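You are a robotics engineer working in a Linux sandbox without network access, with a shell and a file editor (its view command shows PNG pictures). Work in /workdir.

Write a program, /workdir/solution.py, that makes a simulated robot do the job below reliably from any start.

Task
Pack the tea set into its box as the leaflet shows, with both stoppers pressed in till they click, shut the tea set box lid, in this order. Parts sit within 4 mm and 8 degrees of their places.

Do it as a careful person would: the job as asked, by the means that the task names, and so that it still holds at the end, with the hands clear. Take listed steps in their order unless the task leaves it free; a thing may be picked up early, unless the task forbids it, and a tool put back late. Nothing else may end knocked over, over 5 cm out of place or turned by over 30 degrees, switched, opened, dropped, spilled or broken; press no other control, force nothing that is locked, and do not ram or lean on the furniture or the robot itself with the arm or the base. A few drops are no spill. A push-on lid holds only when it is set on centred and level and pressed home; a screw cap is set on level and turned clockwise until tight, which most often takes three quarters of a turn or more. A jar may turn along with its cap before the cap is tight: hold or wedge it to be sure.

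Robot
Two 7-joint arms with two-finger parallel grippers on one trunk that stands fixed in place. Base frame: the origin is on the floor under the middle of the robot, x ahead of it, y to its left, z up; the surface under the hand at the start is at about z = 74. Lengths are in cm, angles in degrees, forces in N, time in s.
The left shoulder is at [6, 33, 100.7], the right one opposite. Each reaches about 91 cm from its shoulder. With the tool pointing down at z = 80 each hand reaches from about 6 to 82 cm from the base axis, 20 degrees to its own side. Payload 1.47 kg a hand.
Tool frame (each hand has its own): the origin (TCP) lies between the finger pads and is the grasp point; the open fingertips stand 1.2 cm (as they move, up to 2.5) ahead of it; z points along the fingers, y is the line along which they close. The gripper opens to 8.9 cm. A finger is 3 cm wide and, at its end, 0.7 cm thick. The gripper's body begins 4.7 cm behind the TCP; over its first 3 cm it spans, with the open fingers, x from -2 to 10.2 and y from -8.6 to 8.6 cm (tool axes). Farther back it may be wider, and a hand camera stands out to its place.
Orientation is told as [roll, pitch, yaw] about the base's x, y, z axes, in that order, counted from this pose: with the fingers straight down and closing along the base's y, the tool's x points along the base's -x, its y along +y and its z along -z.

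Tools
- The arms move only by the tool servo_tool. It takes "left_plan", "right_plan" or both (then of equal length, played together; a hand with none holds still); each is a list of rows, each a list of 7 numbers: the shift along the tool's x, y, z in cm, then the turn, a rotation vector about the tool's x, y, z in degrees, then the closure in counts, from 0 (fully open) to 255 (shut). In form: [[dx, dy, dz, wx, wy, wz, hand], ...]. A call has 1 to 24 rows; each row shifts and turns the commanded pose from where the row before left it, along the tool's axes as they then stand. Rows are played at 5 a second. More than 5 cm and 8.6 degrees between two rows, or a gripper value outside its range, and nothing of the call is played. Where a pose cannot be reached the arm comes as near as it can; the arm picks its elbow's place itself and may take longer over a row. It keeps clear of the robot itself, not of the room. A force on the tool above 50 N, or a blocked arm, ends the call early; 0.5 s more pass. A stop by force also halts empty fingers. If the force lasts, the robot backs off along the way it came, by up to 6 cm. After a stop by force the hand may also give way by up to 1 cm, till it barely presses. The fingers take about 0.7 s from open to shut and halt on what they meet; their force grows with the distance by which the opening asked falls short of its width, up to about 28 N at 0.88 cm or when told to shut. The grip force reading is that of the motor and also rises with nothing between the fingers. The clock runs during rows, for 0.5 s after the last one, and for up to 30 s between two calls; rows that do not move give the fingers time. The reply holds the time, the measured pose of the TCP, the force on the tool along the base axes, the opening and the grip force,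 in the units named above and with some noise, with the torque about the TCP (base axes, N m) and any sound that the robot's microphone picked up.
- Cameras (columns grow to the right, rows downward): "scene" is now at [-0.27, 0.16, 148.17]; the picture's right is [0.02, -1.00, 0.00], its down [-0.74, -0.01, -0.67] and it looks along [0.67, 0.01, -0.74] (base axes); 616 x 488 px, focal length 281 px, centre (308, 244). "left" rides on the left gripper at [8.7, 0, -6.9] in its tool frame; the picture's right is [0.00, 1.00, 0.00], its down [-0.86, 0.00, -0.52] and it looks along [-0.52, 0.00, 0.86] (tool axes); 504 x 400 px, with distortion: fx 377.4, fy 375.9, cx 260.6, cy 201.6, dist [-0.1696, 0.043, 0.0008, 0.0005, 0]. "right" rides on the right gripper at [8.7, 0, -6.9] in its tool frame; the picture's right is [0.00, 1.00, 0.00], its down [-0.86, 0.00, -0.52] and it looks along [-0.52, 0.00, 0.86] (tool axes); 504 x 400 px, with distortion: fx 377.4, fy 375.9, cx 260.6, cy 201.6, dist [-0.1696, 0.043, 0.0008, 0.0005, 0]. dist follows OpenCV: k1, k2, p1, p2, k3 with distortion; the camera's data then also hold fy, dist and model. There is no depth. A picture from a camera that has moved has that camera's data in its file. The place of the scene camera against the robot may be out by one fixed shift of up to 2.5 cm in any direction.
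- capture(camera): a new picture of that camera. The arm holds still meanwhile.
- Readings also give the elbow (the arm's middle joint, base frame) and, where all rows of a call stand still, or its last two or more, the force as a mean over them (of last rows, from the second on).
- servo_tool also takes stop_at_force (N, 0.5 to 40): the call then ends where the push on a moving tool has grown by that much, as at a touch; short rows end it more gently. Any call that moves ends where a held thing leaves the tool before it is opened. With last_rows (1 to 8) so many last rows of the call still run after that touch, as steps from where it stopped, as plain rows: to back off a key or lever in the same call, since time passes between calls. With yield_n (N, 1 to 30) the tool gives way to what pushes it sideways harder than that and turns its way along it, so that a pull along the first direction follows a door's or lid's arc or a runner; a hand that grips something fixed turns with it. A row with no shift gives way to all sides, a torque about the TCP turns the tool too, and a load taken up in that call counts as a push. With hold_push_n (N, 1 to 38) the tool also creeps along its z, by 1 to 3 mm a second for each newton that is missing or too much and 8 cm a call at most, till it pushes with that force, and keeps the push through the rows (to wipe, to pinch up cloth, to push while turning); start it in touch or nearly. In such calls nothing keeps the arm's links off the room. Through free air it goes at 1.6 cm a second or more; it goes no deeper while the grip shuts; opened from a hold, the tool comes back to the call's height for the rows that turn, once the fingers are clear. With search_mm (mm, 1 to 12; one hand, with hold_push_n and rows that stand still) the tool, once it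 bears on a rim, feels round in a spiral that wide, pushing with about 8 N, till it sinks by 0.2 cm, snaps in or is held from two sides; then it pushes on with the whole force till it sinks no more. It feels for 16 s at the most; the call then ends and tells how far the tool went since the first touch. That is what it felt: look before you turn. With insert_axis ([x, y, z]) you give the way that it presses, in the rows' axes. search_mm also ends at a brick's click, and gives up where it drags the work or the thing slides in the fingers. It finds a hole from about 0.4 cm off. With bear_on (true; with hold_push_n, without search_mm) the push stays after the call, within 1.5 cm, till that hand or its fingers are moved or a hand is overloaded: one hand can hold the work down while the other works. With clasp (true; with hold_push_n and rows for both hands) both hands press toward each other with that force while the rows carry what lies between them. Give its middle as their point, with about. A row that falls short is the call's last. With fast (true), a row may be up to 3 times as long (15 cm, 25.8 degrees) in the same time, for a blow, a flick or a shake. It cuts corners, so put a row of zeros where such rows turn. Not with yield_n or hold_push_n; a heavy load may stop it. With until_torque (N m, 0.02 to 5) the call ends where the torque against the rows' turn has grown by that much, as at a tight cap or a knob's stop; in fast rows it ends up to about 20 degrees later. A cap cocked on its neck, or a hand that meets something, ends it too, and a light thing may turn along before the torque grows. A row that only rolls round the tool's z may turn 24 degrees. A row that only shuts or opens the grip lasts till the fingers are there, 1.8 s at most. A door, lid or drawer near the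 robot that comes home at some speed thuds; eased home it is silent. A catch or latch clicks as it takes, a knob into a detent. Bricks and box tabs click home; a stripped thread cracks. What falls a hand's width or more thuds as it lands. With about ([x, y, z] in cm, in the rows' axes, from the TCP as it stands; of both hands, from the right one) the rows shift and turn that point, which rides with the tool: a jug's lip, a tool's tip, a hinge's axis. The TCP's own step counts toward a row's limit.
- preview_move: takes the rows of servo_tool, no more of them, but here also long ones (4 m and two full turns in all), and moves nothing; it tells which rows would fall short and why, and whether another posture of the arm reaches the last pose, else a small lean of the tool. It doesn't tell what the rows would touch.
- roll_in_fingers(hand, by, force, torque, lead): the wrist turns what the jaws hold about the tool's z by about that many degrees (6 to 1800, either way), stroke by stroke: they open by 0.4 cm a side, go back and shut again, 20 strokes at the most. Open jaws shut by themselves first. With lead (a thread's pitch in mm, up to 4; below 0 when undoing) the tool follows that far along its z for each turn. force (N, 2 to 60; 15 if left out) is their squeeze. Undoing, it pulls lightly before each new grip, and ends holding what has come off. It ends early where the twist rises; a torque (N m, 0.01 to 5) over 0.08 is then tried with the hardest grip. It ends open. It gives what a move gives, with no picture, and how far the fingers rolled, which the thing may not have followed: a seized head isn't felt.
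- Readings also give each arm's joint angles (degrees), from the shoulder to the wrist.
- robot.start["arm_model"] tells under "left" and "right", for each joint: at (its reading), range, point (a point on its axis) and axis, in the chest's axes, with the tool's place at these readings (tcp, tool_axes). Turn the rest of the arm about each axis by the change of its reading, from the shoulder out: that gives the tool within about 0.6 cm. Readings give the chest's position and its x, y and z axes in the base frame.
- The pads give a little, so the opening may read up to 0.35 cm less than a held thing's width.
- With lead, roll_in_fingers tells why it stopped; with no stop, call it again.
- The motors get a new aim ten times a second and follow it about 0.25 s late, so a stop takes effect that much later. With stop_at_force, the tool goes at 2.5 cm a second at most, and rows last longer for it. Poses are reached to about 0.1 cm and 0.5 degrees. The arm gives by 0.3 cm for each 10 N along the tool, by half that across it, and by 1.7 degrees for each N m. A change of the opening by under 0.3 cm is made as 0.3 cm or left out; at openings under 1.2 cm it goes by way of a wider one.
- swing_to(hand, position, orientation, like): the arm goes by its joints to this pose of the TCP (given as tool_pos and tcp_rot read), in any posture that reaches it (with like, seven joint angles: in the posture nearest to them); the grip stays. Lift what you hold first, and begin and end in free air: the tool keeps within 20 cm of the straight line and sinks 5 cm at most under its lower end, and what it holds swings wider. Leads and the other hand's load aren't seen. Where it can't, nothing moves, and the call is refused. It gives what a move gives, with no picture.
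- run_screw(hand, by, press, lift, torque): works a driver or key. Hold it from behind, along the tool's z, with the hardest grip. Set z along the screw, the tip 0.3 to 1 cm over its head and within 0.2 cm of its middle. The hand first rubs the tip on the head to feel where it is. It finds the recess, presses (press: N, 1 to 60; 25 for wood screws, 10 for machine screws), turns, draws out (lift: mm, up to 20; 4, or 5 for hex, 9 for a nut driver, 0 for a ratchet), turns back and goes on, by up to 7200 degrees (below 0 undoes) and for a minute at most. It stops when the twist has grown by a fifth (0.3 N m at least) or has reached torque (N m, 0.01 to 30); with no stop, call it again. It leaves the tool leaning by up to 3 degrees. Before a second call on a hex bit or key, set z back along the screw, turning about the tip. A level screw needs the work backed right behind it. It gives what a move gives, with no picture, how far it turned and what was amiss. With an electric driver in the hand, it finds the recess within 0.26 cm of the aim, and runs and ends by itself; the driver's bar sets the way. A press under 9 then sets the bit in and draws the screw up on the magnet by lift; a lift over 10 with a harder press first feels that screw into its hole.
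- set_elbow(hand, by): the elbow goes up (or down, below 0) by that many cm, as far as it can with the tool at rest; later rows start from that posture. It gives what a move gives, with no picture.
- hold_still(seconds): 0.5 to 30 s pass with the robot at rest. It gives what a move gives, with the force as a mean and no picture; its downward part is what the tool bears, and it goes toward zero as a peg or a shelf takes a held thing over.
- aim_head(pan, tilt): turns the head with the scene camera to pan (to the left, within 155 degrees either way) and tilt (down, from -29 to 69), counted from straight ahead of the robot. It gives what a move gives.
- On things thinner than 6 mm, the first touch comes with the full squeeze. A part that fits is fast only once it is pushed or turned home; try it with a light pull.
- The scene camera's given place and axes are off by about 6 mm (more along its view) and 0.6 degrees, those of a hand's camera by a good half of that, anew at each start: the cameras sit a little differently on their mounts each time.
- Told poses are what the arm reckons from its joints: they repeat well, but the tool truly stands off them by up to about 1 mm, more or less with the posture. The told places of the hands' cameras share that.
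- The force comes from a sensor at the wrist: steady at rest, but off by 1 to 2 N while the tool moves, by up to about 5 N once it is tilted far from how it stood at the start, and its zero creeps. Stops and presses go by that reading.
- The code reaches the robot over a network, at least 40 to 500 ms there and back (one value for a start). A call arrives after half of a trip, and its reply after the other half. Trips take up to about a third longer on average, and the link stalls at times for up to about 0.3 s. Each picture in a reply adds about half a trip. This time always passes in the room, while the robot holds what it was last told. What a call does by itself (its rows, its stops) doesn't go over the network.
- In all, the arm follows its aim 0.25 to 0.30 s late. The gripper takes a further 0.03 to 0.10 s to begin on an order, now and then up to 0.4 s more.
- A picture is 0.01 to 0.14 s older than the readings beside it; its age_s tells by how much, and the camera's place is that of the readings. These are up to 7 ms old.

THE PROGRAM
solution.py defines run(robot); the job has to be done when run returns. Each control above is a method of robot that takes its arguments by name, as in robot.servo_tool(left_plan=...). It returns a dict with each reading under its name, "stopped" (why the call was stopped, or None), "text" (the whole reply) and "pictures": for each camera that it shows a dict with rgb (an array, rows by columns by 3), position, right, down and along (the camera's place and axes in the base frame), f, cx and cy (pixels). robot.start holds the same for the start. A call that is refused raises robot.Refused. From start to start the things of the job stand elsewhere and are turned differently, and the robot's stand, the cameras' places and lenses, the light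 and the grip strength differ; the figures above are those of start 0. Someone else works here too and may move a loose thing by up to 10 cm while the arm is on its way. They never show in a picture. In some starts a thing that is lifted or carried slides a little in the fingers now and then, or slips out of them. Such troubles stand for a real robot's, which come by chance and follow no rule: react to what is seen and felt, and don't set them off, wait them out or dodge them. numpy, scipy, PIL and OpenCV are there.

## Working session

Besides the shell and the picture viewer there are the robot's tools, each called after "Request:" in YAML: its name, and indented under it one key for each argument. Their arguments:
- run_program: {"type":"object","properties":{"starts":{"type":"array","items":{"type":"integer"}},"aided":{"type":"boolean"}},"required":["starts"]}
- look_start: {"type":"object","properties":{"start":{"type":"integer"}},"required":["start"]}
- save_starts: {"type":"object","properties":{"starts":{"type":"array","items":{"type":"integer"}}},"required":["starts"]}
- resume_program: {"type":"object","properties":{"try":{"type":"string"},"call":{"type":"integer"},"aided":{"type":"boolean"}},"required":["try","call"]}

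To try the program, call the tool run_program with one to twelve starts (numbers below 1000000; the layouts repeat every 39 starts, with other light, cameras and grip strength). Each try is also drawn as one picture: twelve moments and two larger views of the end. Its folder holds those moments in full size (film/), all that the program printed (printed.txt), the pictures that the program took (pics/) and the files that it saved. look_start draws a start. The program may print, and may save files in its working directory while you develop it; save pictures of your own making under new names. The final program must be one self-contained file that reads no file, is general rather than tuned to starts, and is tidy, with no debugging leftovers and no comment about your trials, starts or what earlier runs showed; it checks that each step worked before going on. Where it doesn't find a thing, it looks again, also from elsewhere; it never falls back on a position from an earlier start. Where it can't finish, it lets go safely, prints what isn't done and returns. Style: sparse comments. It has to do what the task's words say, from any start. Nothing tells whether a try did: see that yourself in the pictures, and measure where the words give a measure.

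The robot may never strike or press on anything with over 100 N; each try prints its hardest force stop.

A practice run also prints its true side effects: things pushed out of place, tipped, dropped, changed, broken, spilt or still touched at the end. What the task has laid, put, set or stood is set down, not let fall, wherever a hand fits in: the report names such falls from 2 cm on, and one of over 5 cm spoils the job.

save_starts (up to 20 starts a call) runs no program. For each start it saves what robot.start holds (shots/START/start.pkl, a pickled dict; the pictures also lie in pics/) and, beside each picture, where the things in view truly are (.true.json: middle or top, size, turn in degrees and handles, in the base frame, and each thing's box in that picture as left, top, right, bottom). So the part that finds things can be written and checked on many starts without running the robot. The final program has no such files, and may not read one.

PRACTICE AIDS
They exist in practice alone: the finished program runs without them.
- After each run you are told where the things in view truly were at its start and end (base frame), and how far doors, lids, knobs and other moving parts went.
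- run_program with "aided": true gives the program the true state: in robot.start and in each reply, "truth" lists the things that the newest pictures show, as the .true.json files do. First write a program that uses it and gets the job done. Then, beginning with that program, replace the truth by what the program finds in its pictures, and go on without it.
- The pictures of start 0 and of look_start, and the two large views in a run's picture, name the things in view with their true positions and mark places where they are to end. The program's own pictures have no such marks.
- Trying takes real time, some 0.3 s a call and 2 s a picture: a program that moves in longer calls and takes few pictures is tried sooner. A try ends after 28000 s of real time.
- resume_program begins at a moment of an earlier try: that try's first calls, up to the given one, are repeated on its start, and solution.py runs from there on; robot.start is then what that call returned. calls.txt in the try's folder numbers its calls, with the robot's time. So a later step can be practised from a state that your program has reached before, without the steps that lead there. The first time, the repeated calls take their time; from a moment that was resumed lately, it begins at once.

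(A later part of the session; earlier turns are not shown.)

```bash
cd /workdir/dev; sh tr.sh 050_start155 240 290 200; cat trace.py; cat mock.py | head -80
```

```text
240 373 l park>go>swing 0 [27.99 47.99 112.] [0. 10.3 -169.9] F [-0.9 0. 0.6] o 2.32 0.0 
241 374 r travel>go>grip 1 [28.02 -48.02 111.97] [-0.1 9.9 169.9] F [-0.2 -0.5 0.3] o 4.29 0.1 
242 377 r travel>go>swing 0 [57.09 -50.07 81.85] [0.2 -0.1 165.] F [0. -0.2 0.4] o 4.29 0.0 
243 PIC 49 right reach_for>look>look
 judge [('lid rest', 1.0, 1.0, [-0.07, 0.08])]
 ## reach_for ('lid rest', ([57.08, -49.95, 74.]), 0, 'right', ([57.08, -49.95, 77.87, -15. , 0.]), ([58.15, -20.54, 80.06, -12.94, 0.]), (0.0), ('true', [0.02, -0.05, 0.01], 'yaw', 0, 'tilt', 0, 'box
244 378 r take>align>line 2 [57.05 -49.97 80.9] [0.2 -0.1 165.] F [-0.1 -0.4 0.4] o 4.29 0.0 
245 380 r pack>take>line 8 [57.02 -50.02 77.93] [0.2 -0.1 165.] F [0.1 -0.4 0.2] o 4.29 0.0 
246 381 r pack>take>grip 1 [57.01 -50.02 77.93] [0.2 -0.1 165.] F [0. -0.4 0.5] o 3.07 22.1 
247 383 r pack>take>line 5 [56.97 -50. 81.94] [0.2 -0.1 165.] F [0. -0.4 0.] o 3.07 21.8 
248 384 r carry>go>swing 0 [58.08 -20.56 84.11] [-0.2 0.2 167.] F [-0.1 -0.4 0.2] o 3.07 22.4 
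249 PIC 50 right sight_load>look>look
 sight_load lid rest agree 0.95 d [0.14 0.11 0.13] rot [0.07 0.01 -0.]
 <genexpr> lid rest agree 0.85 d [0.05 0.08 0.03] rot [0.06 -0.18 0.]
 <genexpr> lid rest agree 0.95 d [0.01 0.01 0.01] rot [-0.03 -0.03 -0.]
 settle box agree 0.98 d [-0.02 0.21 0.03] rot [0. 0. -0.56]
250 386 r put>align>line 4 [58.06 -20.67 81.81] [-0.1 -0.4 167.] F [0. -0.4 0.] o 3.07 21.8 
251 388 r put>feel_down>line 7 [58.05 -20.65 80.31] [-0.1 -0.4 167.] F [0.4 0. 0.2] o 3.07 21.9 
 ## feel_down (None, (-0.01))
252 389 r put>press_home>line 3 [58.07 -20.67 80.14] [-0.1 -0.4 167.] F [0.3 -0.3 0.6] o 3.07 22.0 STOP row 3 (right hand): the force on the tool changed by as much as was asked; the 
253 390 r release>let_go>grip 1 [58.07 -20.67 80.13] [-0.1 -0.4 167.] F [0. -0.4 0.5] o 4.32 0.0 
254 392 r release>let_go>line 5 [58.05 -20.67 84.1] [-0.1 -0.4 167.] F [-0.1 -0.5 0.4] o 4.32 0.1 
255 PIC 51 right sits_well>look>look
 settle box agree 0.99 d [0.06 0.03 -0.01] rot [0. 0. -0.08]
 measure lid rest agree 1.00 d [0.1 -0.13 -0.04] rot [-0.04 -0.05 0.]
 ## sits_well ('lid rest', True, ([0.1 , -0.13, -0.04, -0.04, -0.05, 0.]), ('true', [0.18, -0.1, 0.01], 'yaw', 0, 'tilt', 0, 'box', [-0.06, 0.04]))
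256 393 r travel>go>grip 1 [58.05 -20.67 84.1] [-0.1 -0.4 167.] F [0.1 -0.3 0.3] o 4.32 0.1 
257 396 r travel>go>swing 0 [57.55 -36.79 84.67] [-0.2 -0.2 -142.6] F [0. -0.5 0.4] o 4.32 0.0 
258 398 r travel>go>swing 0 [73.91 -32.54 81.18] [0.3 47.7 -92.5] F [1. 0.2 -0.3] o 4.32 0.1 
259 PIC 52 right reach_for>look>look
 judge [('scoop', 0.7, 0.82, [0.55, -0.23])]
 ## reach_for ('scoop', ([74.44, -32.07, 74.]), 87, 'right', ([74.41, -32.82, 77.13, 87.48, 48.]), ([48.02, -41.74, 77.13, 91.43, 48.]), (0.0), ('true', [0.36, 0.26, -0.05], 'yaw', 0, 'tilt', 0, 'box'
260 399 r take>align>line 3 [74.37 -32.81 80.13] [0.2 47.7 -92.6] F [1.1 0.5 0.] o 4.32 0.0 
261 401 r <genexpr>>stage>take>line 8 [74.42 -32.79 77.06] [0.1 47.7 -92.6] F [0.9 0.4 0.2] o 4.32 0.1 
262 402 r <genexpr>>stage>take>grip 1 [74.43 -32.8 77.08] [0.2 47.7 -92.6] F [1.2 0.6 0.6] o 2.99 22.6 
263 404 r <genexpr>>stage>take>line 6 [74.47 -32.85 81.24] [-0.2 48.1 -92.8] F [1.1 0.5 0.] o 2.99 21.9 
264 406 r carry>go>swing 0 [61.12 -35.82 82.25] [-0.1 48. -84.3] F [1.1 0.4 0.1] o 2.99 22.0 heard: thud 
265 408 r carry>go>swing 0 [48.06 -41.75 81.08] [0. 48. -88.4] F [1.1 0.8 -0.4] o 2.99 21.7 
266 410 r <genexpr>>stage>set_down>line 4 [48.09 -41.72 78.64] [0. 48. -88.4] F [1. 0.4 -0.1] o 2.99 21.6 
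267 411 r <genexpr>>stage>set_down>line 8 [48.1 -41.79 78.04] [0. 48.2 -88.3] F [1.1 0.4 -0.2] o 2.99 21.9 STOP row 5 (right hand): the force on the tool changed by as much as was asked; the 
268 412 r release>let_go>grip 1 [48.11 -41.8 78.05] [0. 48.2 -88.3] F [1. 0.4 -0.1] o 4.21 0.0 
269 414 r release>let_go>line 5 [48.07 -41.77 82.09] [0. 48.2 -88.3] F [1. 0.5 -0.2] o 4.21 0.1 
270 PIC 53 right set_down>look>look
 ## note missing | extra 
271 416 r travel>go>swing 0 [48.17 -41.26 81.34] [-0.3 12. -88.6] F [0.2 -0.2 0.2] o 4.21 0.0 
272 PIC 54 right reach_for>look>look
 judge [('scoop', 0.99, 1.0, [0.02, 0.11])]
 ## reach_for ('scoop', ([48.16, -40.78, 74.]), 92, 'right', ([48.18, -41.17, 77.38, 91.68, 12.]), ([57.58, -9.47, 80.19, 91.43, 12.]), (0.0), ('true', [-0.02, 0.06, -0.05], 'yaw', 0, 'tilt', 0, 'box'
273 417 r take>align>line 2 [48.13 -41.18 80.35] [0.1 11.9 -88.4] F [0.2 -0.2 0.4] o 4.21 0.0 
274 419 r pack>take>line 7 [48.19 -41.18 77.38] [0.1 11.9 -88.4] F [-0.1 -0.1 0.4] o 4.21 0.2 
275 420 r pack>take>grip 1 [48.18 -41.18 77.38] [0.1 12. -88.4] F [0.1 -0.1 0.6] o 2.99 23.6 
276 422 r pack>take>line 6 [48.2 -41.16 81.43] [0.1 11.9 -88.5] F [0.2 -0.2 0.] o 2.99 23.7 
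277 423 r carry>go>swing 0 [56.27 -22.95 84.4] [-0.2 11.9 -90.5] F [-0.8 -3.8 -0.4] o 2.99 23.8 
278 424 r carry>go>swing 0 [57.7 -9.71 84.17] [0.1 12.4 -88.6] F [-0.5 -4.7 0.4] o 2.99 23.5 
279 PIC 55 right sight_load>look>look
 sight_load scoop agree 0.91 d [-0.45 0. 0.] rot [-0. 0.33 0.]
 <genexpr> scoop agree 0.77 d [-0.02 0.01 -0.] rot [-0. 0.13 -0.18]
 <genexpr> scoop agree 0.97 d [-0.01 0. -0.] rot [-0. 0.01 -0.17]
 settle box agree 0.06 d [-0.15 0.03 -0.01] rot [0. 0. 0.04]
 settle box agree 0.08 d [-0.13 0.15 0.] rot [0. 0. 0.01]
 settle box agree 0.07 d [-0.11 0.08 -0.] rot [0. 0. 0.04]
!! Setback: the box is not where it was
280 426 r recover>go>swing 0 [49.92 -32.29 83.57] [-0.1 12.5 -87.2] F [0.1 -0.2 0.1] o 2.99 23.8 
281 428 r recover>go>swing 0 [48.26 -41.08 81.37] [-0.2 11.9 -88.4] F [0.3 -0.5 0.3] o 2.99 23.9 
282 430 r recover>set_down>line 4 [48.15 -41.14 78.89] [-0.2 12. -88.4] F [0.2 -0.3 0.2] o 2.99 23.0 
283 432 r recover>set_down>line 8 [48.21 -41.22 77.51] [-0.2 12. -88.4] F [0.2 -0.4 0.6] o 2.99 23.6 STOP row 8 (right hand): the force on the tool changed by as much as was asked; the 
284 433 r release>let_go>grip 1 [48.21 -41.22 77.51] [-0.2 12. -88.4] F [0.1 -0.4 0.4] o 4.21 0.1 
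285 434 r release>let_go>line 5 [48.17 -41.18 81.53] [-0.2 12. -88.4] F [0.1 -0.2 0.3] o 4.21 0.0 
286 PIC 56 right set_down>look>look
 ## note missing | extra 
287 437 r park>go>swing 0 [27.99 -47.99 112.] [0.1 10. 170.1] F [-0.3 -0.9 0.5] o 4.21 0.0 
288 PIC 57 scene bring_lid_to>check_box>look_from_head
 ## check_box (0, ([64.22, 13.79]), -96.50790073783155)
289 440 l travel>go>swing 0 [50.51 15.3 85.36] [0.2 3.8 173.6] F [-0.5 -0.5 0.8] o 2.32 0.1 
290 440 l travel>go>swing 0 [50.61 15.38 83.93] [0.3 3.9 173.6] F [-0.5 -0.2 0.9] o 2.32 0.0 


# ---- development tracing
import pickle, traceback, sys, time
_LOG, _PICS, _TXT = [], [], []
np.set_printoptions(precision=2, suppress=True, linewidth=200)
def _say(*a): _TXT.append(' '.join(str(x) for x in a))
def _elbow(h, out):
    a = copy.copy(next(a for a in _P.arms if a.side == h)); a.reading = out
    return np.round(out[h + '_elbow'] - a.chain.forward(a.chain.solve(a.state[None])[0])[2][0, 3]).astype(int)
class _Robot:
    def __init__(s, r): s.r, s.start, s.Refused, s.n, s.clock, s.truth = r, r.start, r.Refused, 0, 0, []
    def __getattr__(s, name):
        def call(**k):
            out = getattr(s.r, name)(**k); s.n += 1; s.clock = out.get('clock', s.clock)
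            who = [f.name for f in traceback.extract_stack()[:-1] if f.name not in ('w', '<module>', 'run', 'work', 'play', 'follow', '_run0') and 'solution' in f.filename][-4:]
            if len(_PICS) >= _LIMIT['pics']: raise _Abort
            if name == 'capture':
                p = dict(out['pictures'][k['camera']]); p['rgb'] = cv2.imencode('.png', p['rgb'])[1]
                arm = next((a for a in _P.arms if a.side == k['camera']), None); s.truth = out.get('truth', [])
                _PICS.append(dict(n=s.n, who=who, pic=p, side=k['camera'], truth=s.truth, tool=arm and arm.pose, opening=arm and float(arm.read('opening')), eye=arm and arm.eye.copy(), balance=arm and arm.balance.copy(),
                                  box=_P.world.box.copy(), angle=_P.world.angle, load=arm and arm.load and (arm.load.kind.name, arm.load.pose.copy()), parts=[(q.kind.name, q.pose.copy(), q.seat and SEATS.index(q.seat)) for q in _P.world.parts]))
                _say(s.n, 'PIC', len(_PICS) - 1, k['camera'], '>'.join(who))
            else:
                h = k.get('hand') or ('left' if 'left_plan' in k else 'right')
                heard = [l for l in out['text'].splitlines() if l.startswith('heard')]
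                _say(s.n, '%.0f' % s.clock, h[0], '>'.join(who), len(k.get(h + '_plan', [])), np.array(out[h + '_tool_pos']), np.array(out[h + '_tcp_rot']), 'F', np.array(out[h + '_wrist_force']), 'o', out[h + '_opening'], out[h + '_grip_force'], 'J', np.round(out[h + '_joint angles']).astype(int), 'M', np.array(out[h + '_moment']), *heard, (out['stopped'] or '')[:90])
            return out
        return call
def _wrap(name):
    f = globals()[name]
    def w(view, *a, **k):
        r = f(view, *a, **k)
        caller = sys._getframe(1).f_code.co_name
        if caller not in ('fit_part', 'judge', 'find_pockets', 'turn_of', 'any_way_up'):
            T0 = a[1] if name != 'find_pockets' else a[0]; B = k.get('axes', a[5] if len(a) > 5 else None); B = T0 if B is None else B
            _say('   ', caller, getattr(a[0], 'name', 'box'), 'agree %.2f' % r[1], 'd', twist(inverse(B) @ r[0] @ inverse(T0) @ B)[:3], 'rot', B[:3, :3].T @ Rotation.from_matrix(r[0][:3, :3] @ T0[:3, :3].T).as_rotvec(degrees=True))
        return r
    globals()[name] = w
for _n in ('fit', 'fit_part', 'find_pockets'): _wrap(_n)
_judge = judge
def judge(view, guesses):
    o = _judge(view, guesses)
    if sys._getframe(1).f_code.co_name == 'inspect': _say('    judge', [(v.kind.name, round(float(v.score), 2), round(float(v.shown), 2), (v.pose - guesses[0][1])[:2, 3].round(2).tolist()) for v in o])
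    return o
_print = print
class _Abort(BaseException): pass
_LIMIT = dict(pics=150, prints=10)
_NP = [0]
def print(*a):
    if sys.exc_info()[0] not in (None, Mishap): _say(traceback.format_exc()); _print('BUG', traceback.format_exc()[-250:])
    _say('!!', *a); _print('[%d]' % _P.robot.n, *a); _NP[0] += 1
    if _NP[0] == _LIMIT['prints']: _LIMIT['pics'] = 0; raise _Abort
def _true(part):
    tr = _P.robot.truth; box = [t for t in tr if t['name'] == 'tea set box']; key = part.kind.name.split()[-1]
    ts = [t for t in tr if t['name'].endswith(key)]
    if not ts: return None
    t = min(ts, key=lambda t: norm(np.array(t['centre']) - apply(part.pose, (0, 0, part.kind.height / 2))))
    ref = _P.world.seat_pose(part.seat) if part.seat else part.pose
    be = np.r_[np.array(box[0]['centre'][:2]) - _P.world.box[:2, 3], 0] if box else np.zeros(3)
    d = (np.array(t['centre']) - be * bool(part.seat) - apply(ref, (-0.75 * (part.kind is POT), 0, part.kind.height / 2))) @ ref[:3, :3]
    return None if norm(d) > 3 else ('true', d.round(2).tolist(), 'yaw', round(wrap(t['yaw'] - yaw_of(ref), part.kind.period or 1e-9)), 'tilt', t.get('tilt'), 'box', be[:2].round(2).tolist())
def _meth(cls, name, show):
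    f = getattr(cls, name)
    def w(self, *a, **k):
        r = f(self, *a, **k); _say('  ##', name, show(self, a, r)); return r
    setattr(cls, name, w)
_meth(Packer, 'calibrate', lambda s, a, r: (a[0].eye, a[0].balance, s.world.box[:3, 3], round(yaw_of(s.world.box), 2)))
_meth(World, 'note', lambda s, a, r: 'missing ' + ','.join(k.name for k in s.missing().elements()) + ' | extra ' + ','.join(k.name for k in (Counter(p.kind for p in s.parts) - Counter(q.kind for q in SEATS)).elements()))
_meth(Packer, 'reach_for', lambda s, a, r: (a[0].kind.name, a[0].at, round(yaw_of(a[0].pose)), r.arm.side, r.take, r.put, r.short, _true(a[0])))
_meth(Packer, 'feel_down', lambda s, a, r: (r, round(a[0].state[2] - a[1][2], 2)))
_meth(Packer, 'check_box', lambda s, a, r: (s.world.angle, s.world.box[:2, 3], yaw_of(s.world.box)))
_meth(Packer, 'seek', lambda s, a, r: (a[1].kind.name, a[1].at, [(t['name'], t['centre'], t.get('tilt')) for t in s.robot.truth if t.get('tilt', 0) > 3 or norm(np.array(t['centre'][:2]) - a[1].at[:2]) < 6]))
_any = any_way_up
def any_way_up(views, kind, point, level):
    T, m = _any(views, kind, point, level); _say('  ## any_way_up', kind.name, level, 'match %.2f lean %.0f dir %.0f' % (m, lean_of(T), bearing(T[:3, 2])), apply(T, UP * kind.height / 2)); return T, m
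_meth(Packer, 'sits_well', lambda s, a, r: (a[1].kind.name, bool(r), twist(inverse(s.world.seat_pose(a[1].seat)) @ a[1].pose), _true(a[1])))
_Packer = Packer
def Packer(robot):
    global _P
    _P = _Packer(robot); return _P
_run0 = run
def run(robot):
    t0 = time.process_time()
    try: _run0(_Robot(robot))
    except _Abort: _print('aborted')
    except Exception: _print(traceback.format_exc()[-350:]); _say(traceback.format_exc())
    finally:
        open('trace.txt', 'w').write('\n'.join(_TXT)); pickle.dump(_PICS, open('pics.pkl', 'wb'))
        np.savez_compressed('map.npz', seen=_P.world.seen, bare=_P.world.bare, clutter=_P.world.clutter)
        _print('calls', _P.robot.n, 'pics', len(_PICS), 'cpu %.0f' % (time.process_time() - t0))
_fl = follow_lid
def follow_lid(view, box, angle, span):
    r = _fl(view, box, angle, span); _say('  ## follow_lid', angle, r, box[:2, 3], round(yaw_of(box), 1)); return r
_rec = _Packer.recover
def _recover(self, arm):
    try: return _rec(self, arm)
    except Exception as e:
        _say('!! in recover', traceback.format_exc()[-600:]); _print('in recover:', repr(e)[:100]); raise
_Packer.recover = _recover
# kinematic stand-in for the robot, with perfect sight: runs the job's logic on the 39 layouts
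from load import *
import sol_all as S
from data import parts,STARTS,survey
import pickle,sys,time,traceback,collections
from multiprocessing import Pool
cv2.setNumThreads(1)
NAME={'pet':'tea pet','rest':'lid rest'};K={k.name:k for k in KINDS}
class Robot:
    class Refused(Exception): pass
    def __init__(s,n):
        s.start=pickle.load(open(f'/workdir/shots/{n}/start.pkl','rb'));s.r={k:v for k,v in s.start.items() if k!='pictures'};s.calls=s.pics=0;s.n=n
        box,P=parts(n);s.box=frame([*box['centre'][:2],74],box['yaw'])
        s.parts=[[K[NAME.get(k,k)],frame([*t['centre'][:2],74],t['yaw'] if K[NAME.get(k,k)].period else 0)] for k,t in P]
        for k in (Counter(q.kind for q in SEATS)-Counter(q[0] for q in s.parts)).elements():
            free=[c for c in grid(np.arange(36,60,2),np.arange(-44,44,2),[74]) if all(norm(c-q[1][:3,3])>9 for q in s.parts) and (np.abs(apply(inverse(s.box),c))[:2]>[24,17]).any()]
            s.parts.append([k,frame(min(free,key=lambda c:norm(c-s.box[:3,3])))])
        s.held={};s.log=[]
    def put(s,h,T,q=None):
        a=s.arms[h];s.r=dict(s.r,stopped=None,text='heard: snap');s.calls+=1
        s.r[h+'_tool_pos']=T[:3,3];s.r[h+'_tcp_rot']=Rotation.from_matrix(T[:3,:3]@DOWN).as_euler('xyz',degrees=True);a.reading=s.r
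        if q is None:
            q,ok=a.chain.solve(a.state[None]);q=np.degrees(q[0])
            if not ok[0]: s.log.append('unreached %s'%a.state.round())
        s.r[h+'_joint angles']=q
        if h in s.held: s.held[h][0][1]=T@s.held[h][1]
        return s.r
    def swing_to(s,hand,position,orientation,like):
        T=frame(position);T[:3,:3]=Rotation.from_euler('xyz',orientation,degrees=True).as_matrix()@DOWN;return s.put(hand,T,like)
    def servo_tool(s,left_plan=None,right_plan=None,**k):
        h='left' if left_plan else 'right';T=s.arms[h].pose
        for row in left_plan or right_plan: T=T@frame(row[:3],row[3:6])
        o=8.88*(1-row[6]/255);was=s.r[h+'_opening'];s.r=dict(s.r)
        if h in s.held and o>was: s.held.pop(h)
        if h not in s.held and o<was:
            q=min(s.parts,key=lambda q:norm(apply(q[1],(0,0,q[0].contact))-apply(T,(0,0,1.5))))
            if norm(apply(q[1],(0,0,q[0].contact))-apply(T,(0,0,1.5)))<2.5 and o<q[0].width: s.held[h]=(q,inverse(T)@q[1])
            elif h in s.lid(): o=max(o,s.lid()[h])
        s.r[h+'_opening']=s.held[h][0][0].width if h in s.held else o
        return s.put(h,T)
    def lid(s): return {h:3.2 if abs(apply(inverse(s.box),a.pose[:3,3])[0])<3 else 0.4 for h,a in s.arms.items() if abs(abs(wrap(a.state[3]-yaw_of(s.box)))-90)<3 and not a.load and a.opening<3 and a.state[2]>77}
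    def capture(s,camera):
        s.pics+=1;T=s.arms[camera].pose@CAMERA;p=dict(s.start['pictures'][camera],position=T[:3,3],right=T[:3,0],down=T[:3,1],along=T[:3,2]);return dict(pictures={camera:p})
def prepare(p):
    R=p.robot;w=p.world;n=R.n;R.arms={a.side:a for a in p.arms}
    for a in p.arms[::-1]: a.swing(a.posture_at(a.home));a.wide_view=a.look()
    v=View(R.start['pictures']['scene'] if n not in STARTS else [o for o in survey(n)[0] if o[1]=='scene'][0][3]);B,_,_=find_box(v)
    w.box=R.box;v.pose[:2,3]+=w.box[:2,3]-B[:2,3];w.furnish(v)
    if n not in STARTS and not -50<w.leaflet[1,3]-w.box[1,3]<-32:
        f=S.find_leaflet;S.find_leaflet=lambda *a:frame((w.front+58,w.box[1,3]-43,74),-90);w.furnish(v);S.find_leaflet=f
    w.R=R;w.bare[:]=True;S.WORLD=w
def note(w,view):
    w.seen+=w.in_view(view,w.cells)
    for k,T in w.R.parts:
        if abs(T[2,3]-74)<.7 and w.in_view(view,T[None,:3,3])[0] and all(norm(q.at-T[:3,3])>2 for q in w.parts): w.parts.append(Part(k,frame([*T[:2,3],74],yaw_of(T)),trust=1))
Packer.prepare=prepare;World.note=note
exec(open('/workdir/dev/stubs.py').read())
def one(n):
    R=Robot(n);t0=time.process_time();S.print=lambda *a:R.log.append('!%d '%R.calls+' '.join(map(str,a)))
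    if 'Packer0' not in globals():
        globals()['Packer0']=1
        for nm,tag in(('stage','S'),('take_lid','L')):
            def mk(f,tag):
                def g(p,*a,**k): p.robot.log.append(tag+(':'+a[0].kind.name if tag=='S' else a[0].arm.side[0]+'%d'%a[0].angles[-1]));return f(p,*a,**k)
                return g
            setattr(Packer,nm,mk(getattr(Packer,nm),tag))
    S.print=lambda *a:(R.log.append("!%d "%R.calls+" ".join(map(str,a))),sum(l[0]=="!" for l in R.log)>3 and 1/0)
    try: S.run(R)
    except Exception: R.log.append(traceback.format_exc()[-300:] if "ZeroDiv" not in traceback.format_exc() else "ABORT")
    w=S.WORLD;left=[q.kind.name for q in SEATS if not any(k is q.kind and norm((T-w.seat_pose(q))[:3,3])<1 for k,T in R.parts)]
    log=[k+('x%d'%c if c>1 else '') for k,c in collections.Counter(R.log).items()]
    return '%d calls %d pics %d cpu %.0f lid %d %s %s'%(n,R.calls,R.pics,time.process_time()-t0,w.angle,'LEFT %s'%left if left else '',' | '.join(log)[:700])
if __name__=='__main__':
    with Pool(2) as pool:
        for r in pool.imap(one,list(map(int,sys.argv[1:])) or range(39)): print(r,flush=True)
```

```bash
cd /workdir; sed -n 130,363p src/a_models.py
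```

```text
def rectangle(x0, x1, y0, y1, z):
    return np.array([(x0, y0, z), (x1, y0, z), (x1, y1, z), (x0, y1, z)], float)


def cuboid(T, x, y, z):
    """A convex solid as six planes (normal, offset)."""
    normals = np.r_[T[:3, :3].T, -T[:3, :3].T]
    return np.c_[normals, normals @ T[:3, 3] + [x[1], y[1], z[1], -x[0], -y[0], -z[0]]]


# ---------------------------------------------------------------- the things

# Ranges of hue, saturation and brightness (in logs of the channels' ratios), counted from the table's.
ANY = (-999, 999)
GLARE, MIRRORED_BOX = (ANY, (0, 0.13), (0.15, 9)), ((110, 190), (0.1, 0.7), (-1.3, -0.45))
COLOURS = {
    'celadon': [((0, 56), (0.1, 0.4), ANY)],
    'orange': [((124, 152), (0.42, 1.4), ANY)],
    'clay': [((143, 167), (0.14, 0.45), (-1.3, -0.1))],
    'bamboo': [((110, 128), (0.33, 0.78), ANY)],
    'white': [((70, 140), (0.035, 0.17), (-0.25, 9)), GLARE],
    'black': [(ANY, (0, 0.13), (-9, -0.25)), MIRRORED_BOX],
    'gloss': [(ANY, (0, 0.3), (-1.25, -0.3)), MIRRORED_BOX],
    'glare': [GLARE],
    'mesh': [(ANY, (0, 0.11), (-0.5, 9))],
    'leaf': [((50, 115), (0.15, 0.7), ANY), GLARE],
    'shade': [(ANY, ANY, (-9, -0.2))],
    'hollow': [(ANY, (0, 0.15), (-9, -0.85))],
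}
NO_EDGES = np.zeros((0, 2, 3))


@dataclass(eq=False)
class Kind:
    name: str
    colour: str
    profile: list               # (radius, height) from the foot up
    width: float                # between the pads
    tips: float                 # height of the fingertips over the foot
    contact: float              # height at which the pads bear
    heart: tuple                # (radius, height, colour) of a telling patch on top
    rings: list = ()            # (radius, height) of edges inside the silhouette
    marks: np.ndarray = None    # edges that show how it is turned
    period: int = 0             # turn after which it looks the same, 0 if round
    askew: dict = None          # the cost of each allowed heading of the grip against its x axis
    lobes: list = ()            # (x, radius, foot, top) of what stands out from the body
    cloud: np.ndarray = None
    tubes: list = ()

    def __post_init__(self):
        self.r, self.z = np.array(self.profile, float).T
        self.radius, self.height = self.r.max(), self.z.max()
        self.askew = self.askew or dict.fromkeys(range(0, 360, 15), 0)
        self.round, self.belly = self.cloud is None, self.z[self.r == self.radius].max()
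        self.body = np.vstack([circle(r, z, 56) for r, z in self.profile]) if self.round else self.cloud
        # The upright walls of the black glaze mirror the table, so only what lies above them shows.
        self.cloud = self.body[self.body[:, 2] >= self.belly * (self.colour == 'black')]
        self.patch = ('hollow', self.height) if self.heart[2] == 'hollow' else (self.colour, self.cloud[:, 2].mean())
        self.inner = np.concatenate([NO_EDGES] + [outline(circle(r, z)) for r, z in self.rings])
        self.marks = NO_EDGES if self.marks is None else self.marks
        self.columns = np.array([(0, self.radius, 0, self.height), *self.lobes])
        self.hull = np.vstack([circle(r, z, 8, (x, 0)) for x, r, *ends in self.columns for z in ends] + [(0, 0, 0)])
        self.extent = np.abs(self.hull[:, 0]).max()


def pot_tubes():
    """Middle line and radius of the handle and of the spout."""
    a = np.linspace(60, 275, 24)
    handle = np.c_[-4.1 + 1.23 * cos(a), 0 * a, 2.88 + 1.32 * sin(a), 0 * a + 0.42]
    return [handle, np.linspace((3.45, 0, 3.75, 0.78), (3.95, 0, 4.45, 0.36), 5)]


def pitcher_marks():
    """The outer and the inner edge of the rim, with the lip."""
    a = np.arange(-180, 180, 4)
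    ring, (outer, inner) = np.c_[-cos(a), -sin(a)], np.exp(-(a[:, None] / [[[17.7]], [[15.5]]])**2)
    return np.r_[outline(np.c_[ring * (2.62 + 0.49 * outer), 0 * a + 5.12]),
                 outline(np.c_[ring * (2.25 + 0.72 * inner), 5.06 + 0.39 * inner][::-1])]


def pet_marks():
    corners = [(1.42, 0, 2.7), (0.8, 0.46, 2.75), (0.54, 0.54, 2.75), (0.46, 0.8, 2.75)]
    return outline(np.vstack([apply(frame(turn=a), corners) for a in range(0, 360, 90)]), 0.3)


def caddy(colour):
    return Kind(f'{colour} caddy', colour, [(2.0, 0), (2.67, 0.67), (2.77, 1.0), (2.77, 3.3), (2.73, 3.56),
                                            (2.0, 4.5), (2.0, 5.0)], 5.45, 2.7, 3.1,
                (1.3, 5.0, 'hollow' if colour == 'black' else 'shade'), [(1.66, 5.0)])


def stopper(colour):
    return Kind(f'{colour} stopper', colour, [(1.3, 0), (1.55, 0.8), (2.05, 0.82), (2.05, 1.97), (1.98, 2.05),
                                              (1.0, 2.2)], 4.05, 1.05, 1.7,
                (1.0, 2.2, 'gloss' if colour == 'black' else 'glare'))


SIDEWAYS = {a + b: 1.2 * (abs(b) > 30) for a in (0, 180) for b in (-45, -30, 0, 30, 45)}
POT = Kind('pot', 'celadon', [(1.9, 0), (2.95, 0.57), (3.53, 1.59), (3.65, 2.5), (3.45, 3.33), (3.06, 4.0),
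                              (2.14, 4.76)], 7.2, 2.3, 2.55, (1.3, 4.54, 'shade'), [(1.7, 4.54)],
           outline(circle(0.21, 4.55, 10, (4.04, 0))), 360, SIDEWAYS, [(-4.75, 1.0, 1.2, 4.6), (3.4, 1.0, 2.0, 4.8)],
           tubes=pot_tubes())
PITCHER = Kind('pitcher', 'celadon', [(2.04, 0), (2.86, 0.97), (2.91, 1.25), (2.91, 2.53), (2.5, 4.2), (2.61, 5.1),
                                      (2.5, 5.25)], 5.2, 4.2, 4.9, (1.5, 5.07, 'shade'), [(2.25, 5.07)],
               pitcher_marks(), 360, SIDEWAYS)
STRAINER = Kind('strainer', 'celadon', [(1.62, 0), (1.98, 0.95), (2.91, 1.14), (2.97, 2.3), (2.8, 2.43)],
                5.9, 1.2, 2.0, (0.9, 0.94, 'mesh'), [(1.67, 0.94)])
POT_LID = Kind('pot lid', 'celadon', [(1.45, 0), (1.6, 0.65), (2.01, 0.78), (2.02, 0.9), (1.7, 1.2), (0.4, 1.5),
                                      (0.56, 2.15), (0.38, 2.6), (0.1, 2.74)], 1.15, 1.6, 2.15, (1.4, 1.3, 'celadon'), (),
               outline(circle(0.16, 1.33, 8, (1.02, 0))), 360)
CUP = Kind('cup', 'celadon', [(1.3, 0), (2.05, 0.67), (2.26, 1.15), (2.38, 2.4), (2.55, 2.8), (2.45, 2.94)],
           5.05, 1.95, 2.7, (1.0, 1.5, 'celadon'))
PET = Kind('tea pet', 'orange', [(1.36, 0), (1.84, 0.35), (2.0, 0.6), (2.03, 1.3), (1.95, 1.95), (1.83, 2.19),
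                                 (1.1, 2.44)], 4.0, 1.05, 1.45, (0.55, 2.75, 'leaf'), (), pet_marks(), 90)
REST = Kind('lid rest', 'clay', [(1.57, 0), (1.66, 0.3), (1.68, 0.6), (1.4, 1.6), (1.58, 2.48), (1.52, 2.58)],
            3.1, 1.4, 2.3, (0.7, 2.6, 'clay'))
SCOOP = Kind('scoop', 'bamboo', [(1.5, 0), (1.5, 1.5)], 3.0, 0.65, 1.25, (0.8, 0.5, 'bamboo'),
             period=180, askew={0: 0, 180: 0}, lobes=[(x, 1.7, 0, 1.5) for x in (-4.4, -2.2, 2.2, 4.4)],
             cloud=np.array([(x, 1.5 * cos(a), 1.5 - 1.5 * sin(a)) for x in (-5.5, 5.5) for a in range(0, 181, 15)]))
WHITE_CADDY, BLACK_CADDY = caddy('white'), caddy('black')
STOPPERS = WHITE_STOPPER, BLACK_STOPPER = stopper('white'), stopper('black')
# Leans at which a part that has fallen may come to rest, besides upright and upside down.
SIDE_RESTS = {WHITE_CADDY: [90], BLACK_CADDY: [90], PITCHER: [96], REST: [92], PET: [98], POT_LID: [134],
              WHITE_STOPPER: [47, 90], BLACK_STOPPER: [47, 90]}
FAINT = {BLACK_CADDY: 1.35, BLACK_STOPPER: 1.12, POT: 1.15}    # makes up for edges that hardly show

# The box: origin on the table under its middle, y toward the hinge.
HALF_X, HALF_Y, RIM, FOAM = 18.2, 11.2, 3.7, 3.38
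LID_DEPTH, LID_WALL, LID_OPEN = 4.5, 0.45, 108
LEAFLET = np.array([(-21, -9.65, 0), (21, -9.65, 0), (21, 5.7, 26.5), (-21, 5.7, 26.5)])     # its printed face


@dataclass(eq=False)
class Seat:
    kind: Kind
    at: tuple                   # of the part's foot, in the box or on its host
    radius: float = 0           # of the pocket
    host: Kind = None


SEATS = [Seat(WHITE_CADDY, (13.7, 6, 0.8), 2.865), Seat(BLACK_CADDY, (-13.7, 6, 0.8), 2.865),
         Seat(PITCHER, (6.1, 6, 0.8), 3.03), Seat(POT, (-3, 6, 0.8), 3.785),
         Seat(WHITE_STOPPER, (0, 0, 4.2), host=WHITE_CADDY), Seat(BLACK_STOPPER, (0, 0, 4.2), host=BLACK_CADDY),
         Seat(STRAINER, (0, 0, 4.2), host=PITCHER), Seat(POT_LID, (0, 0, 3.85), host=POT),
         Seat(REST, (12, -0.9, 2.2), 1.82), Seat(SCOOP, (0.5, -1.3, 2.8)), Seat(PET, (-12, -0.9, 2.2), 2.16),
         *[Seat(CUP, (5.85 * (i - 2.5), -7.1, 1.9), 2.48) for i in range(6)]]
KINDS = list(dict.fromkeys(seat.kind for seat in SEATS))


def box_edges():
    pockets = np.concatenate([outline(circle(s.radius, FOAM, 40, s.at)) for s in SEATS if s.radius])
    slot = (np.abs(pockets[:, 0, 0] + 3) < 4) & (np.abs(pockets[:, 0, 1] - 6) < 1.5)
    return np.r_[pockets[~slot], outline(rectangle(-5.14, 6.14, -2.94, 0.34, FOAM), 0.4),
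                 outline([(-6.9, 7.05, FOAM), (-9.1, 7.05, FOAM), (-9.1, 4.95, FOAM), (-6.9, 4.95, FOAM)], 0.4, False)]


BOX_EDGES = box_edges()
WALL_EDGES = outline(rectangle(0.4 - HALF_X, HALF_X - 0.4, 0.4 - HALF_Y, HALF_Y - 0.4, FOAM)[::-1], 1.0)
LID_EDGES = np.concatenate([outline([(-HALF_X, 2 * HALF_Y, z), (HALF_X, 2 * HALF_Y, z)], 0.6, False) for z in (0, LID_DEPTH)])


def lid_frame(box, angle):
    """Origin on the hinge, y away from it along the lid, z out through the lid's top."""
    return box @ frame((0, HALF_Y, RIM), (-angle, 0, 0)) @ frame(turn=180)


@dataclass
class Handle:
    """A place at which the lid can be pinched, along its hinge."""
    point: tuple
    width: float
    places: tuple               # where across the pad the point may lie
    follows: bool               # whether the hand should turn with the lid, or let it pivot in the fingers

    @property
    def gape(self):
        return self.width + 1.6


TAB = Handle((0, 23.55, 0.3), 3.2, (-1.2, -0.95, -0.5, 0, 0.5, 0.95), False)
LID_SIDES = [Handle((x * (HALF_X - LID_WALL / 2), y, 0.9), LID_WALL, (0,), True) for x in (1, -1) for y in (9, 12, 15, 19)]


@dataclass(eq=False)
class Part:
    kind: Kind
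    pose: np.ndarray
    votes: dict = field(default_factory=dict)
    trust: float = 0            # how sure it is that it stands there
    weight: float = 0           # how well its place was seen
    turn_weight: float = 0      # how well its turn was seen
    seat: Seat = None

    @property
    def sure(self):
        return self.trust > 0.5 or self.seat is not None

    @property
    def turn_seen(self):
        return self.turn_weight > 2.7 or not len(self.kind.marks)

    @property
    def at(self):
        return self.pose[:3, 3]

    @property
    def toppled(self):
        return lean_of(self.pose) > 12

    @property
    def width(self):
        return 2 * self.kind.radius if self.toppled else self.kind.width

    @property
    def gape(self):
        return min(self.width + LEEWAY, OPEN)

    def turn_to(self, yaw, weight):
        """Take in a sighting of its turn: one that agrees is averaged in, a clearer one replaces it."""
        turn = wrap(yaw - yaw_of(self.pose), self.kind.period)
        if abs(turn) < 8 and weight > 0:
            turn *= weight**2 / (weight**2 + self.turn_weight**2)
        elif weight <= self.turn_weight:
            return
        self.pose, self.turn_weight = self.pose @ frame(turn=turn), max(weight, self.turn_weight)

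    def columns(self):
        """The room that it takes up, as upright cylinders (middle of the top, radius)."""
        if not self.toppled:
            return [(apply(self.pose, (x, 0, top)), r) for x, r, _, top in self.kind.columns]
        points = apply(self.pose, self.kind.body)
        top = np.r_[points[:, :2].mean(0), points[:, 2].max()]
        return [(top, norm((points - top)[:, :2]).max())]
```

```bash
cd /workdir/runs; grep -H "heard: [^s]" 0[2-5]*/trace.txt | sed -E 's/ J \[[^]]*\]//; s/ M \[[^]]*\]//' | cut -c1-200 | head -50; grep -h -o "heard: .*" 0[2-5]*/trace.txt | cut -c1-24 | sort | uniq -c
```

```text
021_start12/trace.txt:395 961 l take_lid>travel>go>swing 0 [45.75 -6.23 97.46] [ -0.2  63.  163.3] F [-1.7 -0.1 -1.3] o 2.75 0.0 heard: thud 
023_start3/trace.txt:64 130 r swing_lid 8 [55.86  5.58 80.  ] [  0.3  45.  176. ] F [-6.4 -2.9 12.9] o 3.2 14.2 heard: thud 
023_start7/trace.txt:57 128 l swing_lid 8 [72.91  6.49 80.38] [   0.2    4.1 -178.8] F [-4.3  0.6  3.3] o 3.21 10.8 heard: thud 
023_start8/trace.txt:62 126 r swing_lid 8 [ 62.52 -15.06  79.78] [ -0.3  40.5 -84.2] F [-0.2 -2.2  8. ] o 3.2 13.9 heard: thud 
027_start53/trace.txt:97 178 r clear_behind_lid>lid_lowered>lead_lid>swing_lid 24 [48.67 13.98 89.68] [ -0.1  59.9 179.9] F [ 0.3  0.2 -0.3] o 2.75 0.0 heard: thud stopped in row 22 (right hand): the 
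029_start44/trace.txt:411 759 l swing_lid>lose_lid>let_lid_go>grip 1 [49.71  9.71 80.53] [  0.   27.7 178.7] F [0.1 0.  0.4] o 4.77 0.1 heard: thud 
029_start48/trace.txt:385 679 l swing_lid>lose_lid>let_lid_go>grip 1 [43.9  12.86 80.95] [  -0.1   16.1 -174.6] F [-0.1  0.  -0.2] o 4.76 0.1 heard: thud 
029_start50/trace.txt:119 215 l lid_lowered>lead_lid>let_lid_go>grip 1 [ 67.11   2.91 101.45] [  0.   56.  174.4] F [-0.2 -1.3  2.2] o 4.75 0.0 heard: thud 
029_start50/trace.txt:142 253 r bring_lid_to>lead_lid>let_lid_go>line 6 [ 63.48   3.23 103.33] [ -0.1  48.  174.4] F [0.2 0.5 0.3] o 4.75 0.0 heard: thud 
029_start50/trace.txt:168 294 r bring_lid_to>lead_lid>let_lid_go>line 6 [ 63.48   3.35 103.44] [ -0.2  47.9 174.3] F [0.  0.1 0.7] o 4.75 0.0 heard: thud 
029_start50/trace.txt:191 328 l bring_lid_to>lead_lid>let_lid_go>line 5 [ 64.5    3.03 104.33] [  0.   28.1 174.4] F [-0.1 -1.1  0.7] o 4.75 0.0 heard: thud 
029_start50/trace.txt:213 360 r bring_lid_to>lead_lid>let_lid_go>line 5 [ 63.68   3.24 103.59] [  0.   39.8 174.5] F [0.2 0.5 0.6] o 4.75 0.1 heard: thud 
029_start50/trace.txt:236 393 l swing_lid>lose_lid>let_lid_go>line 6 [ 65.45   2.97 104.69] [ -0.1 -20.1  -5.8] F [ 0.  -0.8  0.5] o 4.75 0.1 heard: thud 
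034_start50/trace.txt:71 311 l body>let_lid_go>line 6 [ 66.41   3.03 104.78] [  0.   44.1 174.4] F [-0.1 -1.1  1.4] o 4.75 0.1 heard: thud 
035_start50/trace.txt:48 378 l body>let_lid_go>line 6 [ 67.01   2.88 104.3 ] [  0.1  47.8 174.5] F [-0.3 -1.3  1.6] o 4.75 0.0 heard: thud 
040_start48/trace.txt:109 699 r raise_lid>lead_lid>let_lid_go>line 5 [ 59.25  14.53 104.46] [   0.2   48.  -174. ] F [0.5 0.1 0. ] o 4.76 0.1 heard: thud 
040_start48/trace.txt:129 735 l swing_lid>lose_lid>let_lid_go>line 6 [ 60.92  14.64 106.11] [   0.    11.9 -174. ] F [-0.1 -0.1 -0.1] o 4.76 0.0 heard: thud 
040_start48/trace.txt:143 758 l swing_lid>lose_lid>let_lid_go>grip 1 [ 61.74  14.67 102.19] [   0.1   12.2 -174. ] F [-0.5 -0.2 -0.1] o 4.76 0.0 heard: thud 
040_start48/trace.txt:159 786 l swing_lid>lose_lid>let_lid_go>line 6 [ 61.    14.66 106.02] [  -0.1   11.8 -174.1] F [-0.1 -0.4 -0.2] o 4.76 0.1 heard: thud 
040_start48/trace.txt:174 809 l swing_lid>lose_lid>let_lid_go>line 5 [ 60.91  14.72 105.96] [   0.    11.9 -174.1] F [-0.1 -0.3 -0.2] o 4.76 0.0 heard: thud 
040_start48/trace.txt:736 1872 r raise_lid>lead_lid>let_lid_go>line 6 [ 58.01  15.33 104.33] [   0.1   48.  -172.6] F [-0.7  0.3 -0.5] o 4.76 0.1 heard: thud 
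040_start48/trace.txt:756 1906 l swing_lid>lose_lid>let_lid_go>line 6 [ 59.63  15.51 106.11] [   0.   12. -173.] F [-0.4 -1.2  0.3] o 4.76 0.0 heard: thud 
040_start48/trace.txt:771 1930 l swing_lid>lose_lid>let_lid_go>line 5 [ 59.69  15.42 106.12] [  -0.1   12.  -172.8] F [-0.2 -0.8  0.4] o 4.76 0.1 heard: thud 
043_start54/trace.txt:99 184 l check_box>park>go>swing 0 [37.88 15.71 93.55] [   1.    -1.  -144.1] F [ 1.3  0.5 -2.4] o 0.77 27.6 heard: thud 
044_start54/trace.txt:119 220 l take_lid>travel>go>swing 0 [53.51 18.08 91.04] [-175.5   80.8   76.1] F [1.6 3.3 0.7] o 2.08 0.1 heard: thud stopped (right hand): the held thing left the tool; the com
045_start53/trace.txt:290 468 r survey>travel>go>swing 0 [ 52.32 -26.7   98.37] [  0.4  30.3 -99.5] F [-0.5  0.3 -6.8] o 8.84 0.1 heard: thud, thud, thud 
045_start53/trace.txt:317 511 r travel>park>go>swing 0 [ 28.   -47.98 111.59] [  0.2   8.7 169.8] F [ 2.2 -0.3 -9.1] o 8.84 0.1 heard: thud 
045_start54/trace.txt:618 1008 r lower_lid>swing_lid>let_lid_go>grip 1 [73.29 -4.47 77.98] [ -0.1  64.  -87.6] F [-0.6 -0.9 -0.8] o 4.77 0.0 heard: thud 
050_start155/trace.txt:264 406 r stage>carry>go>swing 0 [ 61.12 -35.82  82.25] [ -0.1  48.  -84.3] F [1.1 0.4 0.1] o 2.99 22.0 heard: thud 
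      9 heard: snap 
    108 heard: snap stopped in r
     26 heard: thud 
      1 heard: thud stopped (rig
      1 heard: thud stopped in r
      1 heard: thud, thud, thud 
```

```bash
cd /workdir/dev; sh tr.sh 050_start151 118 156 190
```

```text
118 218 r take>align>line 3 [62.63 -31.5 83.44] [0. 0. -178.7] F [-0.2 0.1 0.] o 6.32 0.0 
119 220 r pack>take>line 8 [62.61 -31.53 80.46] [0. 0. -178.7] F [-0.1 0. 0.] o 6.32 0.0 
120 221 r pack>take>grip 1 [62.61 -31.51 80.5] [0. 0.1 -179.] F [0. 0.5 0.4] o 5.27 27.2 
121 223 r pack>take>line 5 [62.65 -31.54 84.45] [0. 0.1 -179.] F [0. -0.3 -0.6] o 5.27 26.4 
122 226 r carry>go>swing 0 [49.71 -11.54 87.07] [-0.1 0.2 145.5] F [0.2 -0.1 -0.9] o 5.27 27.0 
123 228 r carry>go>swing 0 [56.65 8.08 88.24] [-0.2 0.3 119.2] F [-0.1 -0.1 -0.7] o 5.27 27.1 
124 229 r carry>go>swing 0 [56.68 8.07 85.33] [0.1 0.1 119.2] F [0. 0.3 -0.4] o 5.27 27.3 
125 PIC 38 right sight_load>look>look
 sight_load pitcher agree 0.57 d [0.14 -0.1 0.22] rot [0.09 -0.03 -0.]
 <genexpr> pitcher agree 0.85 d [0.01 -0.11 0.02] rot [0.22 -0.98 -0.19]
 <genexpr> pitcher agree 0.81 d [-0.06 -0.04 -0.1] rot [0.04 -0.71 -0.05]
 settle box agree 0.98 d [0.21 -0.1 -0.05] rot [0. 0. 0.28]
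126 230 r put>align>line 3 [56.71 7.96 84.32] [-0.2 -0.8 119.7] F [-0.3 0.3 -0.6] o 5.17 23.4 
127 233 r put>feel_down>line 13 [56.7 7.93 81.99] [-0.1 -0.8 119.7] F [-0.2 0.1 -0.3] o 5.17 23.8 STOP row 12 (right hand): the force on the tool changed by as much as was asked; the
128 234 r put>feel_down>line 2 [56.71 7.95 81.99] [-0.1 -0.7 119.6] F [-1.1 -0.5 3.1] o 5.17 23.7 
 ## feel_down (([0.74, -0.68, 0.]), (0.56))
129 236 r pack>put>line 5 [56.75 7.92 85.28] [0.1 -1. 119.6] F [-0.2 -0.1 -0.7] o 5.17 24.2 
130 PIC 39 right sight_load>look>look
 sight_load pitcher agree 0.53 d [0.38 -0.02 -0.05] rot [-0.19 1.75 -0.]
 <genexpr> pitcher agree 0.62 d [0.02 -0. -0.01] rot [0.05 0.44 0.12]
 <genexpr> pitcher agree 0.75 d [-0. -0.02 -0.] rot [-0.15 0.01 0.52]
 settle box agree 0.94 d [-0.01 0.02 0.02] rot [0. 0. -0.]
131 237 r put>align>line 2 [56.85 7.82 84.32] [0.3 -0.5 119.7] F [-0.3 -0.1 -0.9] o 5.17 24.2 
132 240 r put>feel_down>line 13 [56.9 7.86 81.99] [0.3 -0.6 119.6] F [-0.3 0.1 0.2] o 5.17 24.4 STOP row 12 (right hand): the force on the tool changed by as much as was asked; the
133 241 r put>feel_down>line 2 [56.86 7.86 81.98] [-0.1 -0.4 119.7] F [-1.5 -0.7 3.] o 5.17 24.4 
 ## feel_down (([0.92, -0.39, 0.]), (0.52))
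134 243 r pack>put>line 5 [56.71 7.81 85.3] [-0.2 -0.4 119.7] F [0. -0.2 -0.7] o 5.17 24.1 
135 PIC 40 right sight_load>look>look
 sight_load pitcher agree 0.63 d [0.32 -0.01 -0.06] rot [-0.03 1.41 -0.]
 <genexpr> pitcher agree 0.68 d [0.02 -0.02 0.02] rot [-0.06 1.07 0.1]
 <genexpr> pitcher agree 0.70 d [-0. -0.01 -0.01] rot [-0.09 -0.15 0.28]
 settle box agree 0.96 d [-0.01 0. 0.01] rot [0. 0. 0.01]
136 244 r put>align>line 3 [56.88 7.82 84.29] [-0.4 0.5 119.6] F [-0.4 0. -0.7] o 5.17 23.9 
137 246 r put>feel_down>line 13 [56.81 7.85 83.34] [-0.4 0.5 119.6] F [-0.2 0.3 -0.6] o 5.17 24.0 STOP row 6 (right hand): the force on the tool changed by as much as was asked; the 
138 247 r put>feel_down>line 2 [56.86 7.88 83.33] [0.2 0.7 119.7] F [-1.3 1.1 2.7] o 5.17 24.4 
 ## feel_down (([-0.53, 0.85, 0.]), (1.88))
139 248 r pack>put>line 3 [57.05 7.75 85.24] [0.3 0.8 119.6] F [-0.3 -0.1 -0.8] o 5.17 23.5 
140 PIC 41 right sight_load>look>look
 sight_load pitcher agree 0.57 d [0.28 0. -0.09] rot [0.09 0.17 -0.]
 <genexpr> pitcher agree 0.56 d [0. -0.02 0.01] rot [0.08 0.54 -0.43]
 <genexpr> pitcher agree 0.69 d [-0. 0.01 -0.] rot [-0.09 -0. -0.4]
 settle box agree 0.98 d [-0. 0.01 -0.01] rot [0. 0. -0.]
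141 250 r put>align>line 2 [56.92 7.94 84.32] [0.1 1.4 119.7] F [-0.3 0.2 -0.9] o 5.17 24.0 
142 252 r put>feel_down>line 13 [56.89 7.88 83.43] [0.2 1.3 119.7] F [-0.8 0.7 -0.6] o 5.17 23.9 STOP row 6 (right hand): the force on the tool changed by as much as was asked; the 
143 253 r put>feel_down>line 2 [56.93 7.9 83.46] [0.3 1.3 119.7] F [-3.6 -1.1 3.] o 5.17 23.9 
 ## feel_down (([-0.84, -0.55, 0.]), (2.03))
144 254 r pack>put>line 3 [56.92 8. 85.26] [0.2 1.4 119.7] F [-0.1 0. -0.8] o 5.17 24.1 
145 PIC 42 right sight_load>look>look
 sight_load pitcher agree 0.64 d [0.34 0.01 -0.08] rot [0.16 -0.37 0.]
 <genexpr> pitcher agree 0.59 d [-0.01 -0.05 0.01] rot [-0.03 1.7 -0.49]
 <genexpr> pitcher agree 0.73 d [0.01 -0. -0.] rot [-0.13 0.21 -0.16]
 settle box agree 0.94 d [0.04 -0.01 0.01] rot [0. 0. 0.01]
146 255 r put>align>line 2 [56.84 7.94 84.29] [-0.1 2.8 120.4] F [-0.1 0.1 -1.] o 5.17 23.7 
147 257 r put>feel_down>line 13 [56.87 7.96 83.58] [-0.1 2.8 120.4] F [-0.2 0.1 -0.7] o 5.17 24.0 STOP row 6 (right hand): the force on the tool changed by as much as was asked; the 
148 258 r put>feel_down>line 2 [56.82 8.02 83.39] [0.2 3. 120.5] F [-2.3 1.2 0.5] o 5.17 23.5 
 ## feel_down (([-0.79, 0.62, 0.]), (1.97))
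149 259 r pack>put>line 3 [56.83 7.93 85.15] [0.1 3.2 120.4] F [-0.3 -0.1 -0.9] o 5.17 23.6 
150 260 r put>give_way>line 2 [56.85 7.95 85.23] [0.1 3.2 120.4] F [0. 0. -0.8] o 5.17 24.0 
!! Setback: the pitcher does not go into its place
151 262 r recover>go>swing 0 [56.69 8.12 90.12] [0.1 3.2 120.4] F [0. -0.1 -0.8] o 5.17 23.9 
152 264 r recover>go>swing 0 [47.42 -11.3 86.05] [0.2 3.2 174.8] F [0.2 0. -0.8] o 5.17 24.5 
153 266 r recover>go>swing 0 [62.66 -31.31 84.52] [0. 0.1 -178.9] F [0.1 0.1 -0.7] o 5.17 23.3 
154 268 r recover>set_down>line 4 [62.64 -31.48 81.96] [0. 0.1 -179.] F [0. 0. -0.6] o 5.17 23.8 
155 270 r recover>set_down>line 8 [62.7 -31.44 81.18] [0. 0.1 -179.] F [0.2 0. -0.3] o 5.17 23.7 STOP row 6 (right hand): the force on the tool changed by as much as was asked; the 
156 271 r release>let_go>grip 1 [62.6 -31.45 81.21] [0. 0.1 -179.] F [0. 0. 0.] o 6.35 0.0 
```

```bash
cd /workdir/dev; cat v1.py; cat > t1.py <<'E'
import pickle,sys,numpy as np
from load import *
P=pickle.load(open('/workdir/runs/050_start151/pics.pkl','rb'))
for i in range(36,45):
    p=P[i]
    for t in p['truth']:
        if t['name'].endswith('pitcher'):
            print(i,p['who'][-3:],t['centre'],t.get('tilt'),t['yaw'],'tool',p['tool'][:3,3].round(2), 'rel',apply(inverse(p['tool']),t['centre']).round(2), p['load'] and apply(p['load'][1],(0,0,2.62)).round(2))
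E
./py t1.py; ./py v1.py 050_start151 1 37 38 39 42
```

```text
from pics import *
import sys
P=pics(sys.argv[1]); k=float(sys.argv[2])
sheet([Canvas(P[int(i)],k).out(i) for i in sys.argv[3:]],3 if k<1.3 else 2)
36 ['sits_well', 'look', 'look'] [62.6, -31.4, 76.6] 0 -29.0 tool [56.93 27.93 83.81] rel [-48.32  34.89   7.25] None
37 ['reach_for', 'look', 'look'] [62.6, -31.4, 76.6] 0 -29.0 tool [ 62.63 -31.41  84.44] rel [-0.03 -0.01  7.84] None
38 ['sight_load', 'look', 'look'] [56.6, 8.0, 81.4] 0 -91.0 tool [56.68  8.07 85.33] rel [0.02 0.1  3.93] [ 0.01 -0.    3.88]
39 ['sight_load', 'look', 'look'] [56.7, 7.9, 80.7] 1 -88.0 tool [56.75  7.92 85.28] rel [0.07 0.05 4.58] [0.06 0.11 3.86]
40 ['sight_load', 'look', 'look'] [56.7, 7.8, 80.7] 0 -88.0 tool [56.71  7.81 85.3 ] rel [0.04 0.03 4.6 ] [0.07 0.11 3.87]
41 ['sight_load', 'look', 'look'] [57.1, 7.6, 80.7] 1 -88.0 tool [57.05  7.75 85.24] rel [0.09 0.01 4.54] [0.04 0.13 3.85]
42 ['sight_load', 'look', 'look'] [57.0, 7.8, 80.7] 2 -88.0 tool [56.92  8.   85.26] rel [0.1  0.01 4.56] [0.02 0.15 3.85]
43 ['set_down', 'look', 'look'] [62.7, -31.4, 76.6] 0 -27.0 tool [ 62.53 -31.45  85.2 ] rel [ 0.14 -0.05  8.6 ] None
44 ['reach_for', 'look', 'look'] [62.7, -31.4, 76.6] 0 -27.0 tool [ 62.77 -31.56  84.49] rel [0.16 0.03 7.89] None
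```

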